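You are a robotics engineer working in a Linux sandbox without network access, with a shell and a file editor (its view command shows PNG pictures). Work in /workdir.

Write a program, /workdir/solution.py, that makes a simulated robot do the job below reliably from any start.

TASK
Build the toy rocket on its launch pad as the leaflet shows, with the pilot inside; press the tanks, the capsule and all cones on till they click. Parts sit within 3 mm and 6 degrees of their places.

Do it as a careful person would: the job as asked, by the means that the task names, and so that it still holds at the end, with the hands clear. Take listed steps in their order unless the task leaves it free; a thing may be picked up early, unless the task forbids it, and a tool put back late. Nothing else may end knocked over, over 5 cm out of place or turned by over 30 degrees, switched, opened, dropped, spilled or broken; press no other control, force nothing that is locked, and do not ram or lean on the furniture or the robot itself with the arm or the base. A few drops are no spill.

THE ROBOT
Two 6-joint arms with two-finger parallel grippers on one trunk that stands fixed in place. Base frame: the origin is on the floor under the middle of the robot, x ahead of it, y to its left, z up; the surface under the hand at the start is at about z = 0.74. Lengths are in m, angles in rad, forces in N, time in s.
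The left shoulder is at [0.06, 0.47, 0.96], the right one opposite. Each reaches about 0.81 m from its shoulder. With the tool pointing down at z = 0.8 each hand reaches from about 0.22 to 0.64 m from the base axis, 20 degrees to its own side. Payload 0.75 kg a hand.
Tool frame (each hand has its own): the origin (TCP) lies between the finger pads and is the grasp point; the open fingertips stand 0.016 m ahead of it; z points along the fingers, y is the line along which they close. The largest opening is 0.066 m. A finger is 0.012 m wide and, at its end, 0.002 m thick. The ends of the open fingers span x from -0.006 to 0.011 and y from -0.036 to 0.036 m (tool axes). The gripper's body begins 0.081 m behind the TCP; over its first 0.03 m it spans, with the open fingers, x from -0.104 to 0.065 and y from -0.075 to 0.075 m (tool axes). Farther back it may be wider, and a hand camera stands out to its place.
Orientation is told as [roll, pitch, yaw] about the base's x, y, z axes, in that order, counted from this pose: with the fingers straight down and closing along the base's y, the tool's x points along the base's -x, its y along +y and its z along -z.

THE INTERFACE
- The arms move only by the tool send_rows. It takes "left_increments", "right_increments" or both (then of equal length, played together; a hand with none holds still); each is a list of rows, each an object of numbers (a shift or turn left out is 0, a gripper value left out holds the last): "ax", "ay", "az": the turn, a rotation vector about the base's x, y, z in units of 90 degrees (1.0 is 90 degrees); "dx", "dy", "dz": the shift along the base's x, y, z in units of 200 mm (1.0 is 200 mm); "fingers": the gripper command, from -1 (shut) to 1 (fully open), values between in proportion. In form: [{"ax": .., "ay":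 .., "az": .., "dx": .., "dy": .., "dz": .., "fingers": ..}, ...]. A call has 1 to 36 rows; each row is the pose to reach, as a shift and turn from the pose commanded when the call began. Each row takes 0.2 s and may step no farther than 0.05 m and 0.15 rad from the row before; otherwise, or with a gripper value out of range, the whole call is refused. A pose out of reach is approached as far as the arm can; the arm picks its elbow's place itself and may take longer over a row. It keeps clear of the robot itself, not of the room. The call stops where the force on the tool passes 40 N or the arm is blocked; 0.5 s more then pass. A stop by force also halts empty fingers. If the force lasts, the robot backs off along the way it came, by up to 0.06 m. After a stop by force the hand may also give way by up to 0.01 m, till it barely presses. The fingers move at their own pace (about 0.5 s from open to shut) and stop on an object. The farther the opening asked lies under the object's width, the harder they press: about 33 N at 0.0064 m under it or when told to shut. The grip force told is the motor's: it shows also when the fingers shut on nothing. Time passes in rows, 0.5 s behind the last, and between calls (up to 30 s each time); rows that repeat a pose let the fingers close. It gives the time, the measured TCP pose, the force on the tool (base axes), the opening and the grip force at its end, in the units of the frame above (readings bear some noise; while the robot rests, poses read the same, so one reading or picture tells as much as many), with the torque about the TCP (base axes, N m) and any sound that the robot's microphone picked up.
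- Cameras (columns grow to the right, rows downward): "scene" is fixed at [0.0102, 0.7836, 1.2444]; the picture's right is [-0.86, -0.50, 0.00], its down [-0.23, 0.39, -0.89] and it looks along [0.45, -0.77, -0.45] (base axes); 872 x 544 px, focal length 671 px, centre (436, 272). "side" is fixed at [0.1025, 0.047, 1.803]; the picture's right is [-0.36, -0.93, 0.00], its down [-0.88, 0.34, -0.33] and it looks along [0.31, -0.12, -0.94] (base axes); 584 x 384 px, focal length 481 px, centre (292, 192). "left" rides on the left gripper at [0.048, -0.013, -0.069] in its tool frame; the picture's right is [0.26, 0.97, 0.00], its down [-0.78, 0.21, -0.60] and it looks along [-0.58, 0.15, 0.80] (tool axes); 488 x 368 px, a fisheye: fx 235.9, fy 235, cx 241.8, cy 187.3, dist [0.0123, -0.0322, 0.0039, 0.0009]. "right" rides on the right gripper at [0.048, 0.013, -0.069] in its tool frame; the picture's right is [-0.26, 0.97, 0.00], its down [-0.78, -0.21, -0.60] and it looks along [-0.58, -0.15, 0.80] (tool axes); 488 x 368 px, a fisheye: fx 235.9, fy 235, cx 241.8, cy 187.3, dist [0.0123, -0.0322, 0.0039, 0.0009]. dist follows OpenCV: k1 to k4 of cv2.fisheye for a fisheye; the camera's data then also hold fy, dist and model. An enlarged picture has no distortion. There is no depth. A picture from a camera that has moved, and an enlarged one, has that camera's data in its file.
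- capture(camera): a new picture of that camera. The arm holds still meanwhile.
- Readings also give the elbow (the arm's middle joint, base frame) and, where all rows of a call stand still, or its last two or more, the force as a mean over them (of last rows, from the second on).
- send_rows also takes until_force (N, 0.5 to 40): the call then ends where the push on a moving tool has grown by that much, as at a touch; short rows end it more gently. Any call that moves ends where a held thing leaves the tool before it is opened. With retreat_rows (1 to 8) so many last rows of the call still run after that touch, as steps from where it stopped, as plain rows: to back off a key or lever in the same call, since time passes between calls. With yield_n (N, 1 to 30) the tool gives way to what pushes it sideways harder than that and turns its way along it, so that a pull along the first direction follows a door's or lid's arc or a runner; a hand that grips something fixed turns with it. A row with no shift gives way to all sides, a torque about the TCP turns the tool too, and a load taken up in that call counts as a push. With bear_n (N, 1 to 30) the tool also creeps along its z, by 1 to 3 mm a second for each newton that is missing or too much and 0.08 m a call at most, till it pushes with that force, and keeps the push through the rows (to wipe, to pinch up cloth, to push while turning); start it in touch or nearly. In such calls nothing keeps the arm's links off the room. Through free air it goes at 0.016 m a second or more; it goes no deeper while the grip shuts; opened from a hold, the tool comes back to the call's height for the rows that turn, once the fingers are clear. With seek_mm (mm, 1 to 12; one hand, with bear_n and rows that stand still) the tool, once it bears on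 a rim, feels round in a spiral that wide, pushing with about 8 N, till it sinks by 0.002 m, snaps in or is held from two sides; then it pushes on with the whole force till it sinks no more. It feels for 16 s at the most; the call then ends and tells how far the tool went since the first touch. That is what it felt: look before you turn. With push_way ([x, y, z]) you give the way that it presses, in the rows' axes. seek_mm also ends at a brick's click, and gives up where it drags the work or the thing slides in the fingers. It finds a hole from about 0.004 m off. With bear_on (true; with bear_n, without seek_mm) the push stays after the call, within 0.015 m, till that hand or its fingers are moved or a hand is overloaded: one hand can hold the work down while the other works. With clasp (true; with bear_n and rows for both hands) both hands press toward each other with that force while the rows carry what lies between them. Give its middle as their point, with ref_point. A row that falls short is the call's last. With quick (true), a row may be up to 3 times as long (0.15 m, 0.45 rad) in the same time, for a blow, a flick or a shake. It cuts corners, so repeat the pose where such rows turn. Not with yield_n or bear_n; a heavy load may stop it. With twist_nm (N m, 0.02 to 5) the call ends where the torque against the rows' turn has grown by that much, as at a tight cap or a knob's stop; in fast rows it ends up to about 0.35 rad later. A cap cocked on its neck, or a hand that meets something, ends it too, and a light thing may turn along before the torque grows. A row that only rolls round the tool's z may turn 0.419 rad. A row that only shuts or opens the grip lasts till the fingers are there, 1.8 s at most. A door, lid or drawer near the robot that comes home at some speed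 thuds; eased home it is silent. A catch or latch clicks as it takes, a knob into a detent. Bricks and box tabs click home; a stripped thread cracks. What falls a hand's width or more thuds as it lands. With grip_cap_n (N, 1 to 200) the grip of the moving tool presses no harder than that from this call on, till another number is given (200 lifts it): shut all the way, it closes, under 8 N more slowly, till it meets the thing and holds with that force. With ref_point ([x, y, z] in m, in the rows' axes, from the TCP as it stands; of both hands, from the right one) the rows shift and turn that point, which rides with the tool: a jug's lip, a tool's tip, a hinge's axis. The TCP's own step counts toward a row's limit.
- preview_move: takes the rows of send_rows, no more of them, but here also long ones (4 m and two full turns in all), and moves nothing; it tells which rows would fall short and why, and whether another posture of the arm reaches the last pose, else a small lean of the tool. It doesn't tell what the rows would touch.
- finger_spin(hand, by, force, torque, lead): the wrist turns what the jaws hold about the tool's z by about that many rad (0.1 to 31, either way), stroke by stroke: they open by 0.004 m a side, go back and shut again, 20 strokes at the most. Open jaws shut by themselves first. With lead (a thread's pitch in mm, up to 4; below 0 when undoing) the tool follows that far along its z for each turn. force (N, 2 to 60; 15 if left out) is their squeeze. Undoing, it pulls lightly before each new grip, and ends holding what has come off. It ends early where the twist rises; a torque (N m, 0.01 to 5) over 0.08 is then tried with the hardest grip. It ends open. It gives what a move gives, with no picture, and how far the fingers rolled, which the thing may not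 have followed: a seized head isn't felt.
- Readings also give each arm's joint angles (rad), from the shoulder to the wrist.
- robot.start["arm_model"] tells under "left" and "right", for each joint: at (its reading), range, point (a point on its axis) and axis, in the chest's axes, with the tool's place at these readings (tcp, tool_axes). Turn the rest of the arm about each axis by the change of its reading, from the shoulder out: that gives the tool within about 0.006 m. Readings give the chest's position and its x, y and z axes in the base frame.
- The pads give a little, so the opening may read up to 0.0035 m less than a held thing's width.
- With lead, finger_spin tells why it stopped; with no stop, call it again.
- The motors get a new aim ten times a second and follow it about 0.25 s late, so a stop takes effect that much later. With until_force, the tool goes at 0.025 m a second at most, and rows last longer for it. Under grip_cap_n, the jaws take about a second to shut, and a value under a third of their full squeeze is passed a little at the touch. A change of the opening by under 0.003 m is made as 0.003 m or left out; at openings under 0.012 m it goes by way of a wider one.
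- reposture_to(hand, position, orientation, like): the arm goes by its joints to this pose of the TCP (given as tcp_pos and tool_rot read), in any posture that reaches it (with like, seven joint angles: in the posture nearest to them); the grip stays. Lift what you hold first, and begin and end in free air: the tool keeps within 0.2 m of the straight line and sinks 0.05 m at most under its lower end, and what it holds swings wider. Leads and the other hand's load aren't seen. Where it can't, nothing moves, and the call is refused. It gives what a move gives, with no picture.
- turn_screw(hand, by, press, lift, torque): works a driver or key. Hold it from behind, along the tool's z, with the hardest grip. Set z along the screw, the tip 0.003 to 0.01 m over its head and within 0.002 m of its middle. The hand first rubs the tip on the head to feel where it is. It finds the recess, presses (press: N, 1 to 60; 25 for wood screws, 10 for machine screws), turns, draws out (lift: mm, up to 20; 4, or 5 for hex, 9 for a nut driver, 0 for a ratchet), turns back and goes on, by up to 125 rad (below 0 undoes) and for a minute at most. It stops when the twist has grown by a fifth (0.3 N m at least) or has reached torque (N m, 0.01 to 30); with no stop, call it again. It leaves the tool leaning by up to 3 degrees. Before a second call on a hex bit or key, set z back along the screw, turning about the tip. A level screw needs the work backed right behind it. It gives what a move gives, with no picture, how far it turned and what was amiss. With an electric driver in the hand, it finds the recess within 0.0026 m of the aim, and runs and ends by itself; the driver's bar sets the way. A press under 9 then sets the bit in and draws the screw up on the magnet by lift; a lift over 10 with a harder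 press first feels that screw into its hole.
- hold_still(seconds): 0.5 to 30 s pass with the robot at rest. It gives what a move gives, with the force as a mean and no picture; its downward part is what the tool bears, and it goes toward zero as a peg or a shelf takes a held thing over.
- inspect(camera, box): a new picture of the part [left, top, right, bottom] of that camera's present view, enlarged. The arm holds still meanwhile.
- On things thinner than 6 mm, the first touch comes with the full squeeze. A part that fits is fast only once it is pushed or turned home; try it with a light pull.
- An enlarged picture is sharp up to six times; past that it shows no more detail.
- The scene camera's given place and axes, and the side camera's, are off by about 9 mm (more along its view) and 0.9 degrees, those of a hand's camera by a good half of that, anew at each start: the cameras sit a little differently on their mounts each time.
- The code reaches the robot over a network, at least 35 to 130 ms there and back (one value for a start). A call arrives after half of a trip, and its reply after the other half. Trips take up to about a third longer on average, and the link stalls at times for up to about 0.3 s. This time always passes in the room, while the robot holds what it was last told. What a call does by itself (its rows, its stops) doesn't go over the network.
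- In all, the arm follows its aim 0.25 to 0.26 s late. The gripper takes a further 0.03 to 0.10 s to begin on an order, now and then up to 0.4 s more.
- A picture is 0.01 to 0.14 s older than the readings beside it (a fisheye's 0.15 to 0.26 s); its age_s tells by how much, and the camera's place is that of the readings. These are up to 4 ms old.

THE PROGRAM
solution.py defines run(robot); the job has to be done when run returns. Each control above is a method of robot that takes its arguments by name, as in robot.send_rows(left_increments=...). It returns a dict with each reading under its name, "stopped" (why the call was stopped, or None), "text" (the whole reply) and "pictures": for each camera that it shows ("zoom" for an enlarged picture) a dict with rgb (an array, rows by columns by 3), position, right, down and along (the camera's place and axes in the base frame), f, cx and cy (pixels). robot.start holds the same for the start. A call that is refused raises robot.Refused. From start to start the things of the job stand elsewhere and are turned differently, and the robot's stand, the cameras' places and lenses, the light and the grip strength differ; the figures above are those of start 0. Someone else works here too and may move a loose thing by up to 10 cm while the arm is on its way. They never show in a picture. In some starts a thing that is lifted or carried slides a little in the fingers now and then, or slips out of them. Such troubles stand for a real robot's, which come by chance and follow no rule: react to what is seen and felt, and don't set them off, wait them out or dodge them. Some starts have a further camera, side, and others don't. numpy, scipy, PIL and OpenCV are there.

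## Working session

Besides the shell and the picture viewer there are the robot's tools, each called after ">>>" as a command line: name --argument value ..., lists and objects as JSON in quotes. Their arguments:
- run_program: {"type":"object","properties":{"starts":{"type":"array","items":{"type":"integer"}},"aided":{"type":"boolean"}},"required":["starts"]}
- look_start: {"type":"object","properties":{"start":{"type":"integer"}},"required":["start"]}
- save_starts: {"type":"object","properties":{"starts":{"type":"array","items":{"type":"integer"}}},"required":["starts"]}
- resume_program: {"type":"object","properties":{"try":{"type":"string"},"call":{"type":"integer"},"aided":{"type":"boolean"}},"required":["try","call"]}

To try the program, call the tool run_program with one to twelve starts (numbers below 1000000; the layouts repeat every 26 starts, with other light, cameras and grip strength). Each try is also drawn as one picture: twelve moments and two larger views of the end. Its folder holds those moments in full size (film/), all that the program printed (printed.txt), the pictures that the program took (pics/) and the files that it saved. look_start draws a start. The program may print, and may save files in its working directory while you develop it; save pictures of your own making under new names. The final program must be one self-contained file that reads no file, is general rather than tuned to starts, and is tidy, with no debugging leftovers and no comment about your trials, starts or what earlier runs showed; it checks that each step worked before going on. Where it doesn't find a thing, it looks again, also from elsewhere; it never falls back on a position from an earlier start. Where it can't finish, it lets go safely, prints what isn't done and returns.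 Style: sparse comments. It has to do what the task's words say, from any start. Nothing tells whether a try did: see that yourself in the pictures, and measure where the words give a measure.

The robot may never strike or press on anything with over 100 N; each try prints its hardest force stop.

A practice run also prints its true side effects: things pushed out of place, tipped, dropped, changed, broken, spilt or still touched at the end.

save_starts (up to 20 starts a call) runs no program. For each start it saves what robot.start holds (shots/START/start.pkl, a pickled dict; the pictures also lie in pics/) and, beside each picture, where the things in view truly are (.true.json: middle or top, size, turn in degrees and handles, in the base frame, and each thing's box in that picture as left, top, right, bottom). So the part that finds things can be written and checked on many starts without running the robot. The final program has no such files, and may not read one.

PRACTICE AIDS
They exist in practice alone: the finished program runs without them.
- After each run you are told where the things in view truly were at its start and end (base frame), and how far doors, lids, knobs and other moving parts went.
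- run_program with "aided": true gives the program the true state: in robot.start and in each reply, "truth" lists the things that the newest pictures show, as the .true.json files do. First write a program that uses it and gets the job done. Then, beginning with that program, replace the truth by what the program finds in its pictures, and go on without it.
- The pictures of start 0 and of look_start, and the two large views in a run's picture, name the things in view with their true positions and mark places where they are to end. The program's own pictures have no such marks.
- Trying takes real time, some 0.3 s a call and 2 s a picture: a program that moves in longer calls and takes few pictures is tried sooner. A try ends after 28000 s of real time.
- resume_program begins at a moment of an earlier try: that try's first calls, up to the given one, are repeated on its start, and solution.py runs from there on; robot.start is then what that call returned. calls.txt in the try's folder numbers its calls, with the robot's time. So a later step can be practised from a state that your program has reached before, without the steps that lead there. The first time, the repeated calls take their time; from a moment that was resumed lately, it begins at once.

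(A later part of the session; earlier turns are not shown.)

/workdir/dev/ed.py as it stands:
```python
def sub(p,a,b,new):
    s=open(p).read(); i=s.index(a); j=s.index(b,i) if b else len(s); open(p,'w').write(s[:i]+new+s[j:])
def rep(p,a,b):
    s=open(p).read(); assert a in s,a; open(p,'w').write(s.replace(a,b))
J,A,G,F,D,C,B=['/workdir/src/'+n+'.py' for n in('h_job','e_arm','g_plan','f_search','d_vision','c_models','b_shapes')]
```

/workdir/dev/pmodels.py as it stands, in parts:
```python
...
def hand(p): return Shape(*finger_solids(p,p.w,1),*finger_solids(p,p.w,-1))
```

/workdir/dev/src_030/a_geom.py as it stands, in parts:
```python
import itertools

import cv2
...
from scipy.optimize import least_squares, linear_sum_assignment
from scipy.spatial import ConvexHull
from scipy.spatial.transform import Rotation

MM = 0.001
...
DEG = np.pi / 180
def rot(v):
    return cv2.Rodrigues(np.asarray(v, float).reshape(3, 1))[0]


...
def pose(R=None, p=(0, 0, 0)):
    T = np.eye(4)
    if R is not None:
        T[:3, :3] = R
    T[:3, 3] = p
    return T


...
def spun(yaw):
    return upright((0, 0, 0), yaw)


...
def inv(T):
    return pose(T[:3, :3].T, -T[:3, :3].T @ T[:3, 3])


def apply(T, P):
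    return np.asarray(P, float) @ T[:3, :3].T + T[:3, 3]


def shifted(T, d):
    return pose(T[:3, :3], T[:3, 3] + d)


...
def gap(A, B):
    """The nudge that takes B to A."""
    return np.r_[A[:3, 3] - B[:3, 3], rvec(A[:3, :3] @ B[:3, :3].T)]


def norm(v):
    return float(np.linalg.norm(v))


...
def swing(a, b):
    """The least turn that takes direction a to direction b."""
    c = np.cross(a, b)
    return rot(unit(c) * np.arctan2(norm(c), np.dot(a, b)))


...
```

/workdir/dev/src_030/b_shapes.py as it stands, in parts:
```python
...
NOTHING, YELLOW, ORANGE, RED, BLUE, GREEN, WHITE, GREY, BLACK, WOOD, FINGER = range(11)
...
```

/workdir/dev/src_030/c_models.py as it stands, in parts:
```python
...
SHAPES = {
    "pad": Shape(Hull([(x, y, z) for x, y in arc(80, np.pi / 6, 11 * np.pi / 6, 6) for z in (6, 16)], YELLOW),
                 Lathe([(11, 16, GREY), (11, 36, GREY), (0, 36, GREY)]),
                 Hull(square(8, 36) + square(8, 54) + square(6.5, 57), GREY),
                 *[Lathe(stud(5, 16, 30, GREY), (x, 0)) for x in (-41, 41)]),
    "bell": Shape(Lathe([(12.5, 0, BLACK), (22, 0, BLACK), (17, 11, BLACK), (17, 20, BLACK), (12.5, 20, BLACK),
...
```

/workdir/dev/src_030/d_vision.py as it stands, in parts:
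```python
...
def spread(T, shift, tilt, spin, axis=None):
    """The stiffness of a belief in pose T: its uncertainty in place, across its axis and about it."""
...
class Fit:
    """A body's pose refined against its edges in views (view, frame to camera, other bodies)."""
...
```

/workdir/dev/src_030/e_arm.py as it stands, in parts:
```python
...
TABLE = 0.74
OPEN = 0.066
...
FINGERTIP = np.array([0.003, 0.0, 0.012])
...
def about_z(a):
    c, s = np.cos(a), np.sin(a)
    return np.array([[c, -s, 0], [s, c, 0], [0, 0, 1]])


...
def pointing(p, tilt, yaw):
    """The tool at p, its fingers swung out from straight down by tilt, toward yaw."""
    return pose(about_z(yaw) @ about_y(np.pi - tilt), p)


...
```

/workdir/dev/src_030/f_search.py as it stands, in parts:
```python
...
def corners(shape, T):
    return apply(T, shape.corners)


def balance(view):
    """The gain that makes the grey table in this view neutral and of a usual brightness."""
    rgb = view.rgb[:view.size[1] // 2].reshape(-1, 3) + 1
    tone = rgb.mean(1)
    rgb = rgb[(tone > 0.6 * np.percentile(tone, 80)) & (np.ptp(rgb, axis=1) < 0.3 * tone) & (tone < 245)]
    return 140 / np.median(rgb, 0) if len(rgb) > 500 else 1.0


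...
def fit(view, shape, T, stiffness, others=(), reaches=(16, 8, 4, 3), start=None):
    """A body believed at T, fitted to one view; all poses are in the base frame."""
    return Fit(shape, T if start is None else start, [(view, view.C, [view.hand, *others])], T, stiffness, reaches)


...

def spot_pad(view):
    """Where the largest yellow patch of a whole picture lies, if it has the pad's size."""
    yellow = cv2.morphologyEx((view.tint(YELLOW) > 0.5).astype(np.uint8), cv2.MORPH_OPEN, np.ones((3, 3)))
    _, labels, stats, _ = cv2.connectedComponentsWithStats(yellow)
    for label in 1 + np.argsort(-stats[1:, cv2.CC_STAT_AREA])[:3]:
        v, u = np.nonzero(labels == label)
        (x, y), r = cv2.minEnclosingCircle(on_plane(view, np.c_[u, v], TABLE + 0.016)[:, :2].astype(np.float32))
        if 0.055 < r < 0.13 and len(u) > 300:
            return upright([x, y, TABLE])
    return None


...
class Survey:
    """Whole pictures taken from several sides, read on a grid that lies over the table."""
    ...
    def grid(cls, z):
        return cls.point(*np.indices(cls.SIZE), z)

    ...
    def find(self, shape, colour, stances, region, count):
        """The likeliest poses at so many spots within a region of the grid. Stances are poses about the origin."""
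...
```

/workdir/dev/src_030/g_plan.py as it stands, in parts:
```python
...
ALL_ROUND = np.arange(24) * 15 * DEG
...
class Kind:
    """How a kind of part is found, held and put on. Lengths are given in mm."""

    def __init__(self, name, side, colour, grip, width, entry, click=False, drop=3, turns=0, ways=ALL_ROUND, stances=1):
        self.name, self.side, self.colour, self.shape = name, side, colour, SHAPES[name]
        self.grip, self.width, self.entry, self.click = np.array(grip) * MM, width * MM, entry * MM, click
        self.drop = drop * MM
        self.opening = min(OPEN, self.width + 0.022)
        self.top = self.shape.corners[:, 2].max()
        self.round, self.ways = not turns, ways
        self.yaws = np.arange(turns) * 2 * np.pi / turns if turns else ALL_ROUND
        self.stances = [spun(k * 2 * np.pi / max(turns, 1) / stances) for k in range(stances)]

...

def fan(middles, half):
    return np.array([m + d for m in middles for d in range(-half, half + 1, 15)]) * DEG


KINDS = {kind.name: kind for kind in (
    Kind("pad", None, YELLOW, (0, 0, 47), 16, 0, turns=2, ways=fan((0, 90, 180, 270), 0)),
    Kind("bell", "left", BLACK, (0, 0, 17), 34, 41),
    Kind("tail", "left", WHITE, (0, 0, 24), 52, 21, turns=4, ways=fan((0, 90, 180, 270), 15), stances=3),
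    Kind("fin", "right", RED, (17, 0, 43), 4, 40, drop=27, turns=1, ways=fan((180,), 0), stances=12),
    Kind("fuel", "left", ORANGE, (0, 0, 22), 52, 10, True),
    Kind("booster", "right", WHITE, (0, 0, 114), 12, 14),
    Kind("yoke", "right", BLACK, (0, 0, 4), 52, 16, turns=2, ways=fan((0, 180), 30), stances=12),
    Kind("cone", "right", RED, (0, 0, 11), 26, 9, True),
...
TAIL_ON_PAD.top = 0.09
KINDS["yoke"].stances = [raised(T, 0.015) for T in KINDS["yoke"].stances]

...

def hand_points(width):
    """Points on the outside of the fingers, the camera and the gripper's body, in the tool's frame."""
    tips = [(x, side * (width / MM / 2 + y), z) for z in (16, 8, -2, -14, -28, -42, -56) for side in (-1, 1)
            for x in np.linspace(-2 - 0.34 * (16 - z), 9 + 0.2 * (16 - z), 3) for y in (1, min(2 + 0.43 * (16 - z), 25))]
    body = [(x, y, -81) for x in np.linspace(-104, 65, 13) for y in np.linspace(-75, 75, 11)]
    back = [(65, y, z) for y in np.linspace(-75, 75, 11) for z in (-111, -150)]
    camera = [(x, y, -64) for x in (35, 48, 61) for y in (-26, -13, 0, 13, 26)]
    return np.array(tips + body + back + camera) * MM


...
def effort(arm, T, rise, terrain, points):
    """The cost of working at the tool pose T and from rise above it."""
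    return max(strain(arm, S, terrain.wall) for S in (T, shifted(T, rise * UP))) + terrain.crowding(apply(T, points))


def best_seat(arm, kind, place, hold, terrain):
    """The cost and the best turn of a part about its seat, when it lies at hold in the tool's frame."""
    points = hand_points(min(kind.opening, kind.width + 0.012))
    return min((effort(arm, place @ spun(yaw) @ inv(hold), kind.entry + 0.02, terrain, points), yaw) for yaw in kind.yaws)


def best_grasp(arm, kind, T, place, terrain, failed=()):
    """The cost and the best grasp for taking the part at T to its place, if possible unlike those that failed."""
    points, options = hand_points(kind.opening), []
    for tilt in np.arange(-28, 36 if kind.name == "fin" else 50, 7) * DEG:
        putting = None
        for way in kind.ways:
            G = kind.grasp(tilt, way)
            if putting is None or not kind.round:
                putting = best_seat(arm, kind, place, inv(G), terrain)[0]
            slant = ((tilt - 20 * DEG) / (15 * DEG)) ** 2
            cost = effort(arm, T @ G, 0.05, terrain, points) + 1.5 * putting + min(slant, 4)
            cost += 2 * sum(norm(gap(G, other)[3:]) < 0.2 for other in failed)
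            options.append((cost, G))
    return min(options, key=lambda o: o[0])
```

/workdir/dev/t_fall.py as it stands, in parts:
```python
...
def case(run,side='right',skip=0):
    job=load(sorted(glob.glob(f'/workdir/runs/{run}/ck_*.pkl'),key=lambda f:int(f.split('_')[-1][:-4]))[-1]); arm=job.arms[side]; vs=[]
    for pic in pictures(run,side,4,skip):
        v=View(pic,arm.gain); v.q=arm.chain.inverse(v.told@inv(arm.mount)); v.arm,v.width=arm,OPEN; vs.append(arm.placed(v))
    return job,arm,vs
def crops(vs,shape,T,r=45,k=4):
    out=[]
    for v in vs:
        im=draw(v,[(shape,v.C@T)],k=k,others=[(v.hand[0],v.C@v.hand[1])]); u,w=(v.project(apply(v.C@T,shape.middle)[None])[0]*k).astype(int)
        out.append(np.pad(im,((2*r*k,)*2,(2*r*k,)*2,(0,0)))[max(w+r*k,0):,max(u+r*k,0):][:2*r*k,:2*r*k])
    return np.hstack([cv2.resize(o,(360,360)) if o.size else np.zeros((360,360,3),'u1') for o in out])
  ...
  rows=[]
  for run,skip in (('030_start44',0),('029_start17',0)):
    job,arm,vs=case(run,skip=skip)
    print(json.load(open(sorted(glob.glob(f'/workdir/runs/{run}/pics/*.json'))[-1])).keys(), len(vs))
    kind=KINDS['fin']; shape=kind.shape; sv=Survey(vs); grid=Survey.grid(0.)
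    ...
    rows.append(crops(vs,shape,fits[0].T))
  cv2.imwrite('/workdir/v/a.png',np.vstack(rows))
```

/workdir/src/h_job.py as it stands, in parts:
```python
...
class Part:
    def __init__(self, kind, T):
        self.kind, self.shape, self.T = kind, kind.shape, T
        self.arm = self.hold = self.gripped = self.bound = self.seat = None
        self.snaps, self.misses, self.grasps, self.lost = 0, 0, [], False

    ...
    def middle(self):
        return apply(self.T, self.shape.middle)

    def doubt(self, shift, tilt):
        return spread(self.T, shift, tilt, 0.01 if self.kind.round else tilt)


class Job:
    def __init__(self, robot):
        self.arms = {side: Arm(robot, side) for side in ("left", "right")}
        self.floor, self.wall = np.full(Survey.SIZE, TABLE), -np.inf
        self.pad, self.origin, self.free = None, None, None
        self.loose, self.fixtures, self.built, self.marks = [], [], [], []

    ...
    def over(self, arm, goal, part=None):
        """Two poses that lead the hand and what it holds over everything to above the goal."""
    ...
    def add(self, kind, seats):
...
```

>>> run_program --starts '[23,25,40,100,101,102,103,104,105,106]'

```text
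start 23: the program ran to its end; ended at 1108 s after 615 calls; force stops 0; side effects: none; picture: runs/031_start23/film.png
truly, at the start (base frame, m): launch pad middle [0.581, 0.101, 0.768], turned -101.0 degrees; engine bell middle [0.529, 0.549, 0.756], turned 93.0 degrees; tail section middle [0.468, 0.415, 0.773], turned -90.0 degrees; rocket fin middle [0.46, -0.126, 0.777], turned -89.0 degrees; rocket fin middle [0.463, -0.246, 0.777], turned -89.0 degrees; rocket fin middle [0.512, -0.125, 0.777], turned -89.0 degrees; rocket fin middle [0.515, -0.245, 0.777], turned -89.0 degrees; side booster middle [0.64, -0.084, 0.805], turned -89.0 degrees; side booster middle [0.644, -0.284, 0.805], turned -89.0 degrees; booster yoke middle [0.6, -0.185, 0.763], turned -89.0 degrees; toy pilot middle [0.635, 0.396, 0.762], turned 2.0 degrees; fuel tank middle [0.468, 0.327, 0.774], turned -90.0 degrees; booster cone middle [0.501, -0.307, 0.761], turned -108.0 degrees; booster cone middle [0.578, -0.285, 0.761], turned -89.0 degrees; oxygen tank middle [0.641, 0.544, 0.767], turned 30.0 degrees; adapter cone middle [0.593, 0.454, 0.761], turned 27.0 degrees
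truly, at the end (base frame, m): launch pad middle [0.427, 0.053, 0.768], turned 112.0 degrees; engine bell middle [0.427, 0.052, 0.766], turned -139.0 degrees; tail section middle [0.427, 0.053, 0.803], turned 111.0 degrees; rocket fin middle [0.462, 0.037, 0.788], turned -24.0 degrees; rocket fin middle [0.412, 0.017, 0.788], turned -114.0 degrees; rocket fin middle [0.442, 0.087, 0.788], turned 66.0 degrees; rocket fin middle [0.392, 0.067, 0.788], turned 156.0 degrees; side booster middle [0.411, 0.09, 0.815], turned -37.0 degrees; side booster middle [0.442, 0.014, 0.815], turned -39.0 degrees; booster yoke middle [0.427, 0.052, 0.863], turned -68.0 degrees; toy pilot middle [0.427, 0.053, 0.948], turned -32.0 degrees; fuel tank middle [0.427, 0.053, 0.848], turned -159.0 degrees; booster cone middle [0.411, 0.09, 0.881], turned 50.0 degrees; booster cone middle [0.442, 0.014, 0.881], turned 7.0 degrees; oxygen tank middle [0.427, 0.053, 0.887], turned -38.0 degrees; adapter cone middle [0.427, 0.053, 0.913], turned -60.0 degrees
Trouble: the nose is not where it was.
The rocket is built.

start 25: the program ran to its end; ended at 989 s after 579 calls; force stops 0; side effects: none; picture: runs/031_start25/film.png
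truly, at the start (base frame, m): launch pad middle [0.573, 0.097, 0.768], turned -53.0 degrees; engine bell middle [0.454, 0.5, 0.756], turned 158.0 degrees; tail section middle [0.486, 0.415, 0.773], turned -98.0 degrees; rocket fin middle [0.465, -0.112, 0.777], turned -88.0 degrees; rocket fin middle [0.469, -0.232, 0.777], turned -88.0 degrees; rocket fin middle [0.517, -0.11, 0.777], turned -88.0 degrees; rocket fin middle [0.521, -0.23, 0.777], turned -88.0 degrees; side booster middle [0.644, -0.068, 0.805], turned -88.0 degrees; side booster middle [0.65, -0.268, 0.805], turned -88.0 degrees; booster yoke middle [0.605, -0.169, 0.763], turned -88.0 degrees; toy pilot middle [0.626, 0.437, 0.762], turned 154.0 degrees; fuel tank middle [0.474, 0.328, 0.774], turned -98.0 degrees; booster cone middle [0.626, -0.315, 0.758], turned -4.0 degrees; booster cone middle [0.467, -0.306, 0.761], turned -176.0 degrees; oxygen tank middle [0.604, 0.549, 0.765], turned -167.0 degrees; adapter cone middle [0.569, 0.404, 0.761], turned -98.0 degrees
truly, at the end (base frame, m): launch pad middle [0.431, 0.067, 0.768], turned 106.0 degrees; engine bell middle [0.431, 0.067, 0.766], turned -168.0 degrees; tail section middle [0.431, 0.067, 0.803], turned -74.0 degrees; rocket fin middle [0.464, 0.048, 0.788], turned -29.0 degrees; rocket fin middle [0.413, 0.033, 0.788], turned -119.0 degrees; rocket fin middle [0.449, 0.1, 0.788], turned 61.0 degrees; rocket fin middle [0.397, 0.085, 0.788], turned 151.0 degrees; side booster middle [0.419, 0.106, 0.815], turned -38.0 degrees; side booster middle [0.442, 0.028, 0.815], turned -25.0 degrees; booster yoke middle [0.43, 0.067, 0.863], turned -74.0 degrees; toy pilot middle [0.43, 0.067, 0.948], turned 111.0 degrees; fuel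 tank middle [0.431, 0.067, 0.848], turned -155.0 degrees; booster cone middle [0.442, 0.028, 0.881], turned 100.0 degrees; booster cone middle [0.419, 0.106, 0.881], turned -54.0 degrees; oxygen tank middle [0.431, 0.067, 0.887], turned 92.0 degrees; adapter cone middle [0.431, 0.067, 0.913], turned 174.0 degrees
The rocket is built.

start 40: the program ran to its end; ended at 1003 s after 557 calls; force stops 0; side effects: none; picture: runs/031_start40/film.png
truly, at the start (base frame, m): launch pad middle [0.575, -0.039, 0.768], turned -77.0 degrees; engine bell middle [0.682, 0.401, 0.754], turned -10.0 degrees; tail section middle [0.482, 0.305, 0.773], turned -180.0 degrees; rocket fin middle [0.48, -0.225, 0.777], turned -101.0 degrees; rocket fin middle [0.458, -0.343, 0.777], turned -101.0 degrees; rocket fin middle [0.531, -0.235, 0.777], turned -101.0 degrees; rocket fin middle [0.509, -0.353, 0.777], turned -101.0 degrees; side booster middle [0.664, -0.221, 0.805], turned -101.0 degrees; side booster middle [0.627, -0.418, 0.805], turned -101.0 degrees; booster yoke middle [0.604, -0.312, 0.763], turned -101.0 degrees; toy pilot middle [0.663, 0.173, 0.762], turned 1.0 degrees; fuel tank middle [0.471, 0.18, 0.774], turned -91.0 degrees; booster cone middle [0.445, -0.416, 0.761], turned -96.0 degrees; booster cone middle [0.415, -0.288, 0.758], turned -119.0 degrees; oxygen tank middle [0.521, 0.388, 0.767], turned -18.0 degrees; adapter cone middle [0.556, 0.267, 0.761], turned -91.0 degrees
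truly, at the end (base frame, m): launch pad middle [0.429, -0.022, 0.768], turned 145.0 degrees; engine bell middle [0.429, -0.022, 0.766], turned 76.0 degrees; tail section middle [0.429, -0.022, 0.803], turned 55.0 degrees; rocket fin middle [0.423, 0.015, 0.788], turned 100.0 degrees; rocket fin middle [0.435, -0.06, 0.788], turned -80.0 degrees; rocket fin middle [0.466, -0.015, 0.788], turned 10.0 degrees; rocket fin middle [0.391, -0.029, 0.788], turned -170.0 degrees; side booster middle [0.395, 0.001, 0.815], turned -104.0 degrees; side booster middle [0.463, -0.045, 0.815], turned -45.0 degrees; booster yoke middle [0.429, -0.022, 0.863], turned -35.0 degrees; toy pilot middle [0.429, -0.022, 0.948], turned -26.0 degrees; fuel tank middle [0.429, -0.022, 0.848], turned -157.0 degrees; booster cone middle [0.463, -0.045, 0.881], turned -146.0 degrees; booster cone middle [0.395, 0.001, 0.881], turned -165.0 degrees; oxygen tank middle [0.429, -0.022, 0.887], turned -8.0 degrees; adapter cone middle [0.429, -0.022, 0.913], turned -171.0 degrees
The rocket is built.

start 100: the program ran to its end; ended at 1070 s after 584 calls; force stops 0; side effects: none; picture: runs/031_start100/film.png
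truly, at the start (base frame, m): launch pad middle [0.545, -0.049, 0.768], turned -111.0 degrees; engine bell middle [0.608, 0.411, 0.754], turned 74.0 degrees; tail section middle [0.474, 0.311, 0.773], turned 100.0 degrees; rocket fin middle [0.46, -0.257, 0.777], turned -89.0 degrees; rocket fin middle [0.461, -0.377, 0.777], turned -89.0 degrees; rocket fin middle [0.512, -0.257, 0.777], turned -89.0 degrees; rocket fin middle [0.513, -0.377, 0.777], turned -89.0 degrees; side booster middle [0.639, -0.217, 0.805], turned -89.0 degrees; side booster middle [0.641, -0.417, 0.805], turned -89.0 degrees; booster yoke middle [0.598, -0.317, 0.763], turned -89.0 degrees; toy pilot middle [0.635, 0.31, 0.762], turned -91.0 degrees; fuel tank middle [0.466, 0.182, 0.774], turned -91.0 degrees; booster cone middle [0.573, -0.218, 0.761], turned -89.0 degrees; booster cone middle [0.437, -0.433, 0.761], turned -157.0 degrees; oxygen tank middle [0.69, 0.347, 0.766], turned 78.0 degrees; adapter cone middle [0.565, 0.307, 0.761], turned 41.0 degrees
truly, at the end (base frame, m): launch pad middle [0.423, -0.009, 0.768], turned 137.0 degrees; engine bell middle [0.424, -0.009, 0.766], turned -101.0 degrees; tail section middle [0.423, -0.01, 0.803], turned -43.0 degrees; rocket fin middle [0.462, -0.008, 0.788], turned 2.0 degrees; rocket fin middle [0.385, -0.011, 0.788], turned -178.0 degrees; rocket fin middle [0.422, 0.028, 0.788], turned 92.0 degrees; rocket fin middle [0.425, -0.048, 0.788], turned -88.0 degrees; side booster middle [0.393, 0.019, 0.815], turned -73.0 degrees; side booster middle [0.453, -0.038, 0.815], turned -14.0 degrees; booster yoke middle [0.423, -0.01, 0.863], turned -43.0 degrees; toy pilot middle [0.423, -0.01, 0.948], turned -171.0 degrees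; fuel tank middle [0.423, -0.01, 0.848], turned -74.0 degrees; booster cone middle [0.453, -0.038, 0.881], turned -43.0 degrees; booster cone middle [0.393, 0.019, 0.881], turned -140.0 degrees; oxygen tank middle [0.423, -0.01, 0.887], turned 51.0 degrees; adapter cone middle [0.423, -0.01, 0.913], turned -77.0 degrees
Trouble: the bell is not where it was.
The rocket is built.

start 101: the program ran to its end; ended at 985 s after 561 calls; force stops 0; side effects: none; picture: runs/031_start101/film.png
truly, at the start (base frame, m): launch pad middle [0.581, 0.101, 0.768], turned -101.0 degrees; engine bell middle [0.529, 0.549, 0.756], turned 93.0 degrees; tail section middle [0.468, 0.415, 0.773], turned -90.0 degrees; rocket fin middle [0.46, -0.126, 0.777], turned -89.0 degrees; rocket fin middle [0.463, -0.246, 0.777], turned -89.0 degrees; rocket fin middle [0.512, -0.125, 0.777], turned -89.0 degrees; rocket fin middle [0.515, -0.245, 0.777], turned -89.0 degrees; side booster middle [0.64, -0.084, 0.805], turned -89.0 degrees; side booster middle [0.644, -0.284, 0.805], turned -89.0 degrees; booster yoke middle [0.6, -0.185, 0.763], turned -89.0 degrees; toy pilot middle [0.635, 0.396, 0.762], turned 2.0 degrees; fuel tank middle [0.468, 0.327, 0.774], turned -90.0 degrees; booster cone middle [0.501, -0.307, 0.761], turned -108.0 degrees; booster cone middle [0.578, -0.285, 0.761], turned -89.0 degrees; oxygen tank middle [0.641, 0.544, 0.767], turned 30.0 degrees; adapter cone middle [0.593, 0.454, 0.761], turned 27.0 degrees
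truly, at the end (base frame, m): launch pad middle [0.432, 0.05, 0.768], turned 114.0 degrees; engine bell middle [0.432, 0.05, 0.766], turned 178.0 degrees; tail section middle [0.432, 0.05, 0.803], turned 114.0 degrees; rocket fin middle [0.468, 0.036, 0.788], turned -21.0 degrees; rocket fin middle [0.396, 0.063, 0.788], turned 159.0 degrees; rocket fin middle [0.446, 0.085, 0.788], turned 69.0 degrees; rocket fin middle [0.418, 0.014, 0.788], turned -111.0 degrees; side booster middle [0.415, 0.088, 0.815], turned -30.0 degrees; side booster middle [0.449, 0.013, 0.815], turned -37.0 degrees; booster yoke middle [0.432, 0.05, 0.863], turned -66.0 degrees; toy pilot middle [0.432, 0.05, 0.948], turned -29.0 degrees; fuel tank middle [0.432, 0.05, 0.848], turned -171.0 degrees; booster cone middle [0.415, 0.088, 0.881], turned 52.0 degrees; booster cone middle [0.449, 0.013, 0.881], turned 10.0 degrees; oxygen tank middle [0.432, 0.05, 0.887], turned -22.0 degrees; adapter cone middle [0.432, 0.05, 0.913], turned -10.0 degrees
The rocket is built.

start 102: the program ran to its end; ended at 1055 s after 605 calls; force stops 0; side effects: none; picture: runs/031_start102/film.png
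truly, at the start (base frame, m): launch pad middle [0.61, -0.05, 0.768], turned -112.0 degrees; engine bell middle [0.454, 0.409, 0.756], turned -152.0 degrees; tail section middle [0.47, 0.276, 0.773], turned -94.0 degrees; rocket fin middle [0.476, -0.242, 0.777], turned -91.0 degrees; rocket fin middle [0.473, -0.362, 0.777], turned -91.0 degrees; rocket fin middle [0.528, -0.243, 0.777], turned -91.0 degrees; rocket fin middle [0.525, -0.363, 0.777], turned -91.0 degrees; side booster middle [0.656, -0.207, 0.805], turned -91.0 degrees; side booster middle [0.652, -0.407, 0.805], turned -91.0 degrees; booster yoke middle [0.612, -0.306, 0.763], turned -91.0 degrees; toy pilot middle [0.61, 0.17, 0.762], turned -137.0 degrees; fuel tank middle [0.464, 0.189, 0.774], turned -94.0 degrees; booster cone middle [0.424, -0.214, 0.758], turned 163.0 degrees; booster cone middle [0.449, -0.46, 0.755], turned 104.0 degrees; oxygen tank middle [0.56, 0.358, 0.767], turned -94.0 degrees; adapter cone middle [0.554, 0.271, 0.761], turned -94.0 degrees
truly, at the end (base frame, m): launch pad middle [0.413, -0.02, 0.768], turned 146.0 degrees; engine bell middle [0.413, -0.02, 0.766], turned -110.0 degrees; tail section middle [0.413, -0.02, 0.803], turned 146.0 degrees; rocket fin middle [0.406, 0.017, 0.788], turned 101.0 degrees; rocket fin middle [0.42, -0.058, 0.788], turned -79.0 degrees; rocket fin middle [0.45, -0.013, 0.788], turned 11.0 degrees; rocket fin middle [0.376, -0.028, 0.788], turned -169.0 degrees; side booster middle [0.379, 0.002, 0.815], turned -122.0 degrees; side booster middle [0.447, -0.043, 0.815], turned -33.0 degrees; booster yoke middle [0.413, -0.021, 0.863], turned -34.0 degrees; toy pilot middle [0.413, -0.021, 0.948], turned 178.0 degrees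; fuel tank middle [0.413, -0.02, 0.848], turned -157.0 degrees; booster cone middle [0.447, -0.043, 0.881], turned 40.0 degrees; booster cone middle [0.379, 0.002, 0.881], turned -155.0 degrees; oxygen tank middle [0.413, -0.02, 0.887], turned -81.0 degrees; adapter cone middle [0.413, -0.02, 0.913], turned -171.0 degrees
The rocket is built.

start 103: the program ran to its end; ended at 920 s after 537 calls; force stops 0; side effects: none; picture: runs/031_start103/film.png
truly, at the start (base frame, m): launch pad middle [0.573, 0.097, 0.768], turned -53.0 degrees; engine bell middle [0.454, 0.5, 0.756], turned 158.0 degrees; tail section middle [0.486, 0.415, 0.773], turned -98.0 degrees; rocket fin middle [0.465, -0.112, 0.777], turned -88.0 degrees; rocket fin middle [0.469, -0.232, 0.777], turned -88.0 degrees; rocket fin middle [0.517, -0.11, 0.777], turned -88.0 degrees; rocket fin middle [0.521, -0.23, 0.777], turned -88.0 degrees; side booster middle [0.644, -0.068, 0.805], turned -88.0 degrees; side booster middle [0.65, -0.268, 0.805], turned -88.0 degrees; booster yoke middle [0.605, -0.169, 0.763], turned -88.0 degrees; toy pilot middle [0.626, 0.437, 0.762], turned 154.0 degrees; fuel tank middle [0.474, 0.328, 0.774], turned -98.0 degrees; booster cone middle [0.626, -0.315, 0.758], turned -4.0 degrees; booster cone middle [0.467, -0.306, 0.761], turned -176.0 degrees; oxygen tank middle [0.604, 0.549, 0.765], turned -167.0 degrees; adapter cone middle [0.569, 0.404, 0.761], turned -98.0 degrees
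truly, at the end (base frame, m): launch pad middle [0.43, 0.068, 0.768], turned 106.0 degrees; engine bell middle [0.43, 0.068, 0.766], turned -168.0 degrees; tail section middle [0.43, 0.068, 0.803], turned -74.0 degrees; rocket fin middle [0.463, 0.049, 0.788], turned -29.0 degrees; rocket fin middle [0.412, 0.034, 0.788], turned -119.0 degrees; rocket fin middle [0.448, 0.101, 0.788], turned 61.0 degrees; rocket fin middle [0.396, 0.086, 0.788], turned 151.0 degrees; side booster middle [0.419, 0.107, 0.815], turned -40.0 degrees; side booster middle [0.442, 0.029, 0.815], turned -42.0 degrees; booster yoke middle [0.43, 0.068, 0.863], turned -74.0 degrees; toy pilot middle [0.429, 0.068, 0.948], turned 111.0 degrees; fuel tank middle [0.43, 0.068, 0.848], turned -80.0 degrees; booster cone middle [0.442, 0.029, 0.881], turned 103.0 degrees; booster cone middle [0.419, 0.107, 0.881], turned -40.0 degrees; oxygen tank middle [0.43, 0.068, 0.887], turned 107.0 degrees; adapter cone middle [0.43, 0.068, 0.913], turned -170.0 degrees
Trouble: the pad is not where it was.
The rocket is built.

start 104: the program ran to its end; ended at 948 s after 535 calls; force stops 0; side effects: none; picture: runs/031_start104/film.png
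truly, at the start (base frame, m): launch pad middle [0.454, -0.064, 0.768], turned -80.0 degrees; engine bell middle [0.379, 0.411, 0.754], turned 82.0 degrees; tail section middle [0.361, 0.303, 0.773], turned -5.0 degrees; rocket fin middle [0.37, -0.288, 0.777], turned -78.0 degrees; rocket fin middle [0.395, -0.405, 0.777], turned -78.0 degrees; rocket fin middle [0.421, -0.277, 0.777], turned -78.0 degrees; rocket fin middle [0.446, -0.394, 0.777], turned -78.0 degrees; side booster middle [0.538, -0.212, 0.805], turned -78.0 degrees; side booster middle [0.58, -0.408, 0.805], turned -78.0 degrees; booster yoke middle [0.518, -0.319, 0.763], turned -78.0 degrees; toy pilot middle [0.526, 0.288, 0.762], turned -69.0 degrees; fuel tank middle [0.368, 0.177, 0.774], turned -90.0 degrees; booster cone middle [0.473, -0.226, 0.761], turned -78.0 degrees; booster cone middle [0.309, -0.259, 0.758], turned -41.0 degrees; oxygen tank middle [0.577, 0.384, 0.767], turned -15.0 degrees; adapter cone middle [0.452, 0.265, 0.761], turned -90.0 degrees
truly, at the end (base frame, m): launch pad middle [0.367, -0.02, 0.768], turned 148.0 degrees; engine bell middle [0.368, -0.02, 0.766], turned 111.0 degrees; tail section middle [0.367, -0.02, 0.803], turned -122.0 degrees; rocket fin middle [0.33, -0.028, 0.788], turned -167.0 degrees; rocket fin middle [0.376, -0.057, 0.788], turned -77.0 degrees; rocket fin middle [0.358, 0.017, 0.788], turned 103.0 degrees; rocket fin middle [0.404, -0.011, 0.788], turned 13.0 degrees; side booster middle [0.402, -0.041, 0.815], turned -50.0 degrees; side booster middle [0.332, 0.002, 0.815], turned 24.0 degrees; booster yoke middle [0.367, -0.02, 0.863], turned -32.0 degrees; toy pilot middle [0.367, -0.02, 0.948], turned -150.0 degrees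; fuel tank middle [0.367, -0.02, 0.848], turned -61.0 degrees; booster cone middle [0.402, -0.041, 0.881], turned -94.0 degrees; booster cone middle [0.332, 0.002, 0.881], turned 133.0 degrees; oxygen tank middle [0.367, -0.02, 0.887], turned -78.0 degrees; adapter cone middle [0.367, -0.02, 0.913], turned -63.0 degrees
The rocket is built.

start 105: the program ran to its end; ended at 1137 s after 621 calls; force stops 0; side effects: none; picture: runs/031_start105/film.png
truly, at the start (base frame, m): launch pad middle [0.605, 0.034, 0.768], turned -82.0 degrees; engine bell middle [0.655, 0.422, 0.756], turned -158.0 degrees; tail section middle [0.46, 0.292, 0.773], turned -82.0 degrees; rocket fin middle [0.466, -0.18, 0.777], turned -95.0 degrees; rocket fin middle [0.455, -0.3, 0.777], turned -95.0 degrees; rocket fin middle [0.517, -0.185, 0.777], turned -95.0 degrees; rocket fin middle [0.507, -0.304, 0.777], turned -95.0 degrees; side booster middle [0.648, -0.157, 0.805], turned -95.0 degrees; side booster middle [0.631, -0.357, 0.805], turned -95.0 degrees; booster yoke middle [0.598, -0.253, 0.763], turned -95.0 degrees; toy pilot middle [0.559, 0.366, 0.762], turned 41.0 degrees; fuel tank middle [0.472, 0.205, 0.774], turned -82.0 degrees; booster cone middle [0.582, -0.152, 0.761], turned -95.0 degrees; booster cone middle [0.463, -0.411, 0.755], turned -149.0 degrees; oxygen tank middle [0.537, 0.43, 0.767], turned 41.0 degrees; adapter cone middle [0.543, 0.303, 0.761], turned -82.0 degrees
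truly, at the end (base frame, m): launch pad middle [0.429, -0.01, 0.768], turned 146.0 degrees; engine bell middle [0.429, -0.01, 0.766], turned -43.0 degrees; tail section middle [0.429, -0.01, 0.803], turned 146.0 degrees; rocket fin middle [0.466, -0.003, 0.788], turned 11.0 degrees; rocket fin middle [0.436, -0.048, 0.788], turned -79.0 degrees; rocket fin middle [0.422, 0.027, 0.788], turned 101.0 degrees; rocket fin middle [0.391, -0.017, 0.788], turned -169.0 degrees; side booster middle [0.395, 0.014, 0.815], turned -99.0 degrees; side booster middle [0.463, -0.033, 0.815], turned -39.0 degrees; booster yoke middle [0.429, -0.01, 0.863], turned -34.0 degrees; toy pilot middle [0.429, -0.01, 0.948], turned 50.0 degrees; fuel tank middle [0.429, -0.01, 0.848], turned -57.0 degrees; booster cone middle [0.463, -0.033, 0.881], turned -145.0 degrees; booster cone middle [0.395, 0.014, 0.881], turned 177.0 degrees; oxygen tank middle [0.429, -0.01, 0.887], turned 50.0 degrees; adapter cone middle [0.429, -0.01, 0.913], turned -57.0 degrees
The rocket is built.

start 106: the program ran to its end; ended at 1023 s after 576 calls; force stops 0; side effects: none; picture: runs/031_start106/film.png
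truly, at the start (base frame, m): launch pad middle [0.54, -0.008, 0.768], turned -70.0 degrees; engine bell middle [0.437, 0.408, 0.754], turned 126.0 degrees; tail section middle [0.468, 0.265, 0.773], turned -90.0 degrees; rocket fin middle [0.454, -0.244, 0.777], turned -88.0 degrees; rocket fin middle [0.459, -0.364, 0.777], turned -88.0 degrees; rocket fin middle [0.506, -0.242, 0.777], turned -88.0 degrees; rocket fin middle [0.511, -0.362, 0.777], turned -88.0 degrees; side booster middle [0.633, -0.198, 0.805], turned -88.0 degrees; side booster middle [0.641, -0.398, 0.805], turned -88.0 degrees; booster yoke middle [0.595, -0.299, 0.763], turned -88.0 degrees; toy pilot middle [0.634, 0.309, 0.762], turned -90.0 degrees; fuel tank middle [0.468, 0.177, 0.774], turned -90.0 degrees; booster cone middle [0.409, -0.424, 0.758], turned -64.0 degrees; booster cone middle [0.547, -0.444, 0.759], turned 85.0 degrees; oxygen tank middle [0.539, 0.395, 0.767], turned 77.0 degrees; adapter cone middle [0.576, 0.292, 0.761], turned -52.0 degrees
truly, at the end (base frame, m): launch pad middle [0.427, -0.02, 0.768], turned 142.0 degrees; engine bell middle [0.428, -0.02, 0.766], turned 166.0 degrees; tail section middle [0.427, -0.02, 0.803], turned 142.0 degrees; rocket fin middle [0.465, -0.015, 0.788], turned 7.0 degrees; rocket fin middle [0.432, -0.058, 0.788], turned -83.0 degrees; rocket fin middle [0.423, 0.018, 0.788], turned 97.0 degrees; rocket fin middle [0.389, -0.025, 0.788], turned -173.0 degrees; side booster middle [0.395, 0.005, 0.815], turned -107.0 degrees; side booster middle [0.459, -0.045, 0.815], turned -34.0 degrees; booster yoke middle [0.427, -0.02, 0.863], turned -38.0 degrees; toy pilot middle [0.427, -0.02, 0.948], turned -77.0 degrees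; fuel tank middle [0.427, -0.02, 0.848], turned -66.0 degrees; booster cone middle [0.459, -0.045, 0.881], turned -176.0 degrees; booster cone middle [0.395, 0.005, 0.881], turned 166.0 degrees; oxygen tank middle [0.427, -0.02, 0.887], turned 85.0 degrees; adapter cone middle [0.427, -0.02, 0.913], turned -148.0 degrees
Trouble: the cone is not where it was.
The rocket is built.
```

```bash
cd /workdir; cp solution.py dev/solution_031.py; cp -r src dev/src_031; ls runs/031_start105 runs/031_start105/film
```

```text
runs/031_start105:
calls.txt
film
film.png
pics
printed.txt
solution.py

runs/031_start105/film:
00_0s.png
01_45s.png
02_113s.png
03_159s.png
04_203s.png
05_292s.png
06_363s.png
07_511s.png
08_634s.png
09_867s.png
10_1015s.png
11_1137s.png
```

View /workdir/runs/031_start105/film.png

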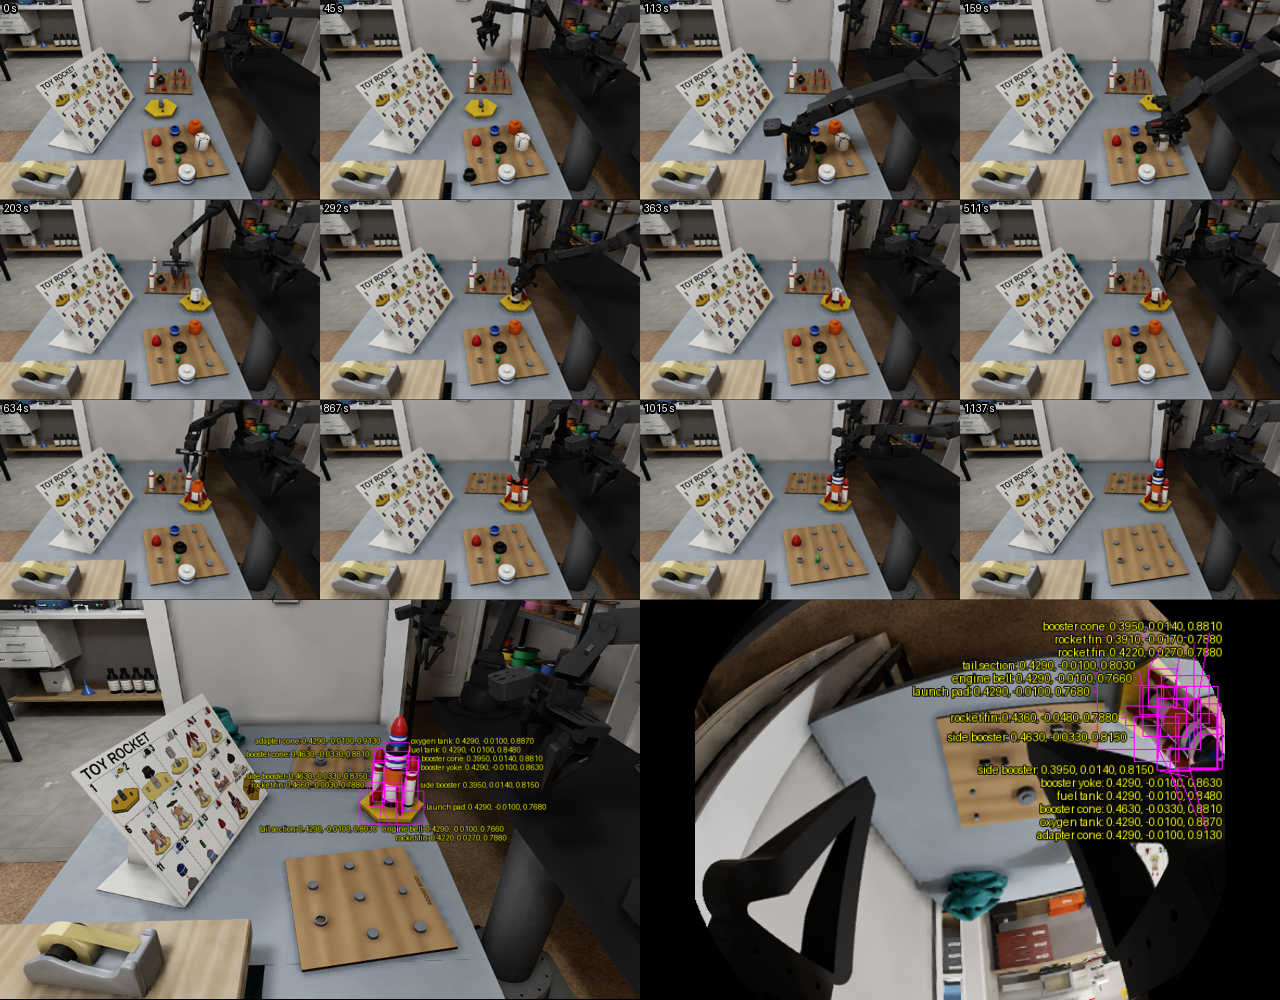

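```bash
cd /workdir/dev; cat > /tmp/x.py <<'EOF'
from ed import *
rep('/workdir/src/a_geom.py',"from scipy.spatial import ConvexHull\n","from scipy.spatial import ConvexHull, cKDTree\n")
# ---- kinds
sub(G,"    def __init__(self, name, side, colour, grip","def fan(",'''    def __init__(self, name, side, colour, grip, width, entry=0, click=False, drop=3, turns=0, ways=ALL_ROUND,
                 stances=1, falls=(90, 180), across=(0, 1, 0)):
        self.name, self.side, self.colour, self.shape = name, side, colour, SHAPES[name]
        self.grip, self.width, self.entry, self.drop = np.array(grip) * MM, width * MM, entry * MM, drop * MM
        self.frame = pose(swing((0, 1, 0), across), self.grip)
        self.opening = min(OPEN, self.width + 0.022)
        self.top = self.shape.corners[:, 2].max()
        self.click, self.round, self.ways = click, not turns, ways
        self.yaws = np.arange(turns) * 2 * np.pi / turns if turns else ALL_ROUND
        self.stances = [spun(k * 2 * np.pi / max(turns, 1) / stances) for k in range(stances)]
        self.fallen = [resting(self.shape, about_z(a) @ rot([b * DEG, 0, 0])) for a in ALL_ROUND[::2] for b in falls]

    def grasp(self, tilt, way):
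        """The tool's pose in the part's frame."""
        return self.frame @ pointing((0, 0, 0), tilt, way) @ pose(None, -FINGERTIP)

    def grasps(self):
        """The grasps by which the part can be put on, in rows of equal tilt."""
        tilts = np.arange(-28, 36 if self.name == "fin" else 50, 7) * DEG
        return [(tilt, [self.grasp(tilt, way) for way in self.ways]) for tilt in tilts]


''')
rep(G,"ways=fan((180,), 0), stances=12),","ways=fan((180,), 0), stances=12, falls=(90, -90)),")
rep(G,"ways=fan((0, 180), 30), stances=12),","ways=fan((0, 180), 30), stances=12, falls=(0,)),")
rep(G,'''KINDS["yoke"].stances =''','''SPARE_HOLDS = {
    "fin": [Kind("fin", None, RED, (29, 0, 22.6), 23, ways=(0, np.pi), across=(0.755, 0, 0.656)),
            Kind("fin", None, RED, (3, 0, 42), 40, ways=(0, np.pi), across=(0, 0, 1))],
    "booster": [Kind("booster", None, WHITE, (0, 0, 55), 26)],
    "pilot": [Kind("pilot", None, GREEN, (0, 0, 7), 15)]}
KINDS["yoke"].stances =''')
sub(G,"def best_grasp(",None,'''def fit_grasps(arm, kind, place, terrain):
    """Each usual grasp with the cost of putting the part on its place by it."""
    for tilt, row in kind.grasps():
        putting = None
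        for G in row:
            if putting is None or not kind.round:
                putting = best_seat(arm, kind, place, inv(G), terrain)[0]
            yield 1.5 * putting + min(((tilt - 20 * DEG) / (15 * DEG)) ** 2, 4), G


def taking(arm, by, T, G, terrain, failed):
    """The cost of taking the part at T by this hold and grasp; more if it is like those that failed."""
    alike = sum(norm(gap(G, other)[3:]) < 0.2 for other in failed)
    return effort(arm, T @ G, 0.05, terrain, hand_points(by.opening)) + 2 * alike


def cheapest(options, count=1):
    return sorted(options, key=lambda option: option[0])[:count]


def best_grasp(arm, kind, T, place, terrain, failed):
    """The cost and the best grasp for taking the part at T to its place."""
    return cheapest((cost + taking(arm, kind, T, G, terrain, failed), G)
                    for cost, G in fit_grasps(arm, kind, place, terrain))[0]


def clashes(by, S, kind, grasps):
    """For each of a part's usual grasps, the cost of its nearness to a hand that has the part by the grasp S."""
    giver, points = cKDTree(apply(S, hand_points(by.width))), hand_points(kind.opening)
    room = 0.008 + 0.2 * (FINGERTIP[2] - points[:, 2])
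    return [10 * norm(np.clip(1 - giver.query(apply(G, points))[0] / room, 0, 1)) for G in grasps]


def best_spare(arm, kind, holds, T, terrain, failed):
    """The cost, hold and grasp for taking a fallen part such that the other hand can take it over."""
    usual = [G for tilt, row in kind.grasps()[::2] for G in row[::1 + kind.round]]
    options = [(taking(arm, by, T, S, terrain, failed), by, S) for by in holds for way in by.ways
               for S in (by.grasp(tilt, way) for tilt in ALL_ROUND) if (T @ S)[2, 2] < -0.6]
    return cheapest((cost + min(clashes(by, S, kind, usual)), by, S) for cost, by, S in cheapest(options, 24))[0]


def best_meeting(giver, taker, part, place, terrain):
    """The taker's grasp and the part's pose for passing it from hand to hand."""
    S, points = inv(part.hold), hand_points(OPEN)
    costs, grasps = zip(*fit_grasps(taker, part.kind, place, terrain))
    grasps = cheapest(zip(np.add(costs, clashes(part.by, S, part.kind, grasps)), grasps), 8)
    tools = [pointing([x, y * taker.sign, z], tilt * DEG, yaw) for x, y in ((0.33, 0.05), (0.4, 0.1), (0.33, 0.15))
             for z in (0.92, 1.0, 1.08) for tilt in (-15, 5, 25, 45) for yaw in ALL_ROUND]
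    tools = cheapest(((effort(taker, T, 0.08, terrain, points) + 10 * T[2, 3], T) for T in tools), 250)
    return cheapest((first + second + effort(giver, T @ inv(G) @ S, -0.03, terrain, points), G, T @ inv(G))
                    for first, G in grasps for second, T in tools)[0][1:]
''')
rep(G,"def hand_points(width):","@functools.cache\ndef hand_points(width):")
rep('/workdir/src/a_geom.py',"import itertools\n","import functools\nimport itertools\n")
# ---- search
rep(F,"def balance(view):",'''def resting(shape, R):
    """The pose of a body that is turned by R and rests on the level 0, with its middle over the origin."""
    return pose(R, -np.r_[(R @ shape.middle)[:2], (shape.corners @ R[2]).min()])


def balance(view):''')
rep(F,"def spot_pad(view):",'''def tumbled(views, shape, T):
    """The pose of a body that lies on the table about where T has it, turned in any way."""
    spot = np.r_[apply(T, shape.middle)[:2], TABLE + 0.004]
    poses = [shifted(resting(shape, R), spot) for R in Rotation.random(600, 0).as_matrix()]
    for reaches, count in (((7,), 50), ((6, 4, 3), 1)):
        fits = [Fit(shape, S, views, S, spread(S, 0.008, 0.25, 0.25), reaches) for S in poses]
        fits.sort(key=lambda f: 10 * max(abs(corners(shape, f.T)[:, 2].min() - spot[2]), 0.005) - f.score)
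        poses = [f.T for f in fits[:count]]
    return poses[0]


def spot_pad(view):''')
EOF
PYTHONPATH=. python /tmp/x.py
cat > t_fall2.py <<'EOF'
from t_fall import *
rows=[]
for run,skip in (('030_start44',0),('029_start17',0)):
    fs=sorted(glob.glob(f'/workdir/runs/{run}/pics/*.json'),key=lambda f:int(os.path.basename(f).split('_')[0])); print([os.path.basename(f) for f in fs[-8:]])
    job,arm,vs=case(run,skip=skip)
    kind=KINDS['fin']; shape=kind.shape; sv=Survey(vs); grid=Survey.grid(0.)
    x,y,_=np.moveaxis(grid-job.origin,-1,0)
    region=(np.abs(x+.04)<.25)&(np.abs(y*arm.sign-.29)<.27)
    for p,r in [(job.pad,.075)]+[(p,.02) for p in job.loose if p.kind is not kind]: region&=np.linalg.norm((grid-p.middle())[...,:2],axis=-1)>r
    t=time.time(); c=sv.find(shape,kind.colour,kind.fallen,region,2); print(time.time()-t,[apply(T,shape.middle).round(3) for T in c])
    views=[(v,v.C,[v.hand]) for v in vs]
    for k,T in enumerate(c):
        t=time.time(); T=tumbled(views,shape,T); part=Part(kind,T)
        fits = [fit(view, kind.shape, T, part.doubt(0.005, 0.12), (), (5, 4, 3)) for view in vs]
        print(round(time.time()-t),sum(f.score * f.count for f in fits) / (sum(f.count for f in fits) + 10),part.middle(),T[:3,1],T[:3,2],corners(shape,T)[:,2].min())
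        rows.append(crops(vs,shape,T))
cv2.imwrite('/workdir/v/a.png',np.vstack(rows))
EOF
python t_fall2.py
```

```text
['287_right.json', '289_right.json', '291_right.json', '293_right.json', '296_right.json', '299_right.json', '301_right.json', '303_right.json']
1.9714264869689941 [array([ 0.465, -0.381,  0.749]), array([ 0.48 , -0.261,  0.749])]
6 0.41988618190188737 [ 0.4667 -0.3765  0.7613] [ 0.7295 -0.0625  0.6811] [0.0524 0.998  0.0355] 0.7423797101749486
8 0.6936261108815028 [ 0.471  -0.2509  0.769 ] [ 0.8192 -0.4158 -0.395 ] [ 0.3986  0.908  -0.1292] 0.7436757555703835
['291_right.json', '294_zoom.json', '296_zoom.json', '299_right.json', '301_right.json', '303_right.json', '305_right.json', '308_zoom.json']
1.980546236038208 [array([ 0.417, -0.483,  0.749]), array([ 0.3  , -0.381,  0.749])]
6 0.48117136908876346 [ 0.4134 -0.476   0.7668] [ 0.9672 -0.0542  0.248 ] [-0.0113  0.9668  0.2554] 0.7439147989824169
6 0.33748203982084185 [ 0.307  -0.3829  0.7542] [ 0.417  -0.0574 -0.9071] [0.5489 0.8114 0.201 ] 0.7409974402848117
```

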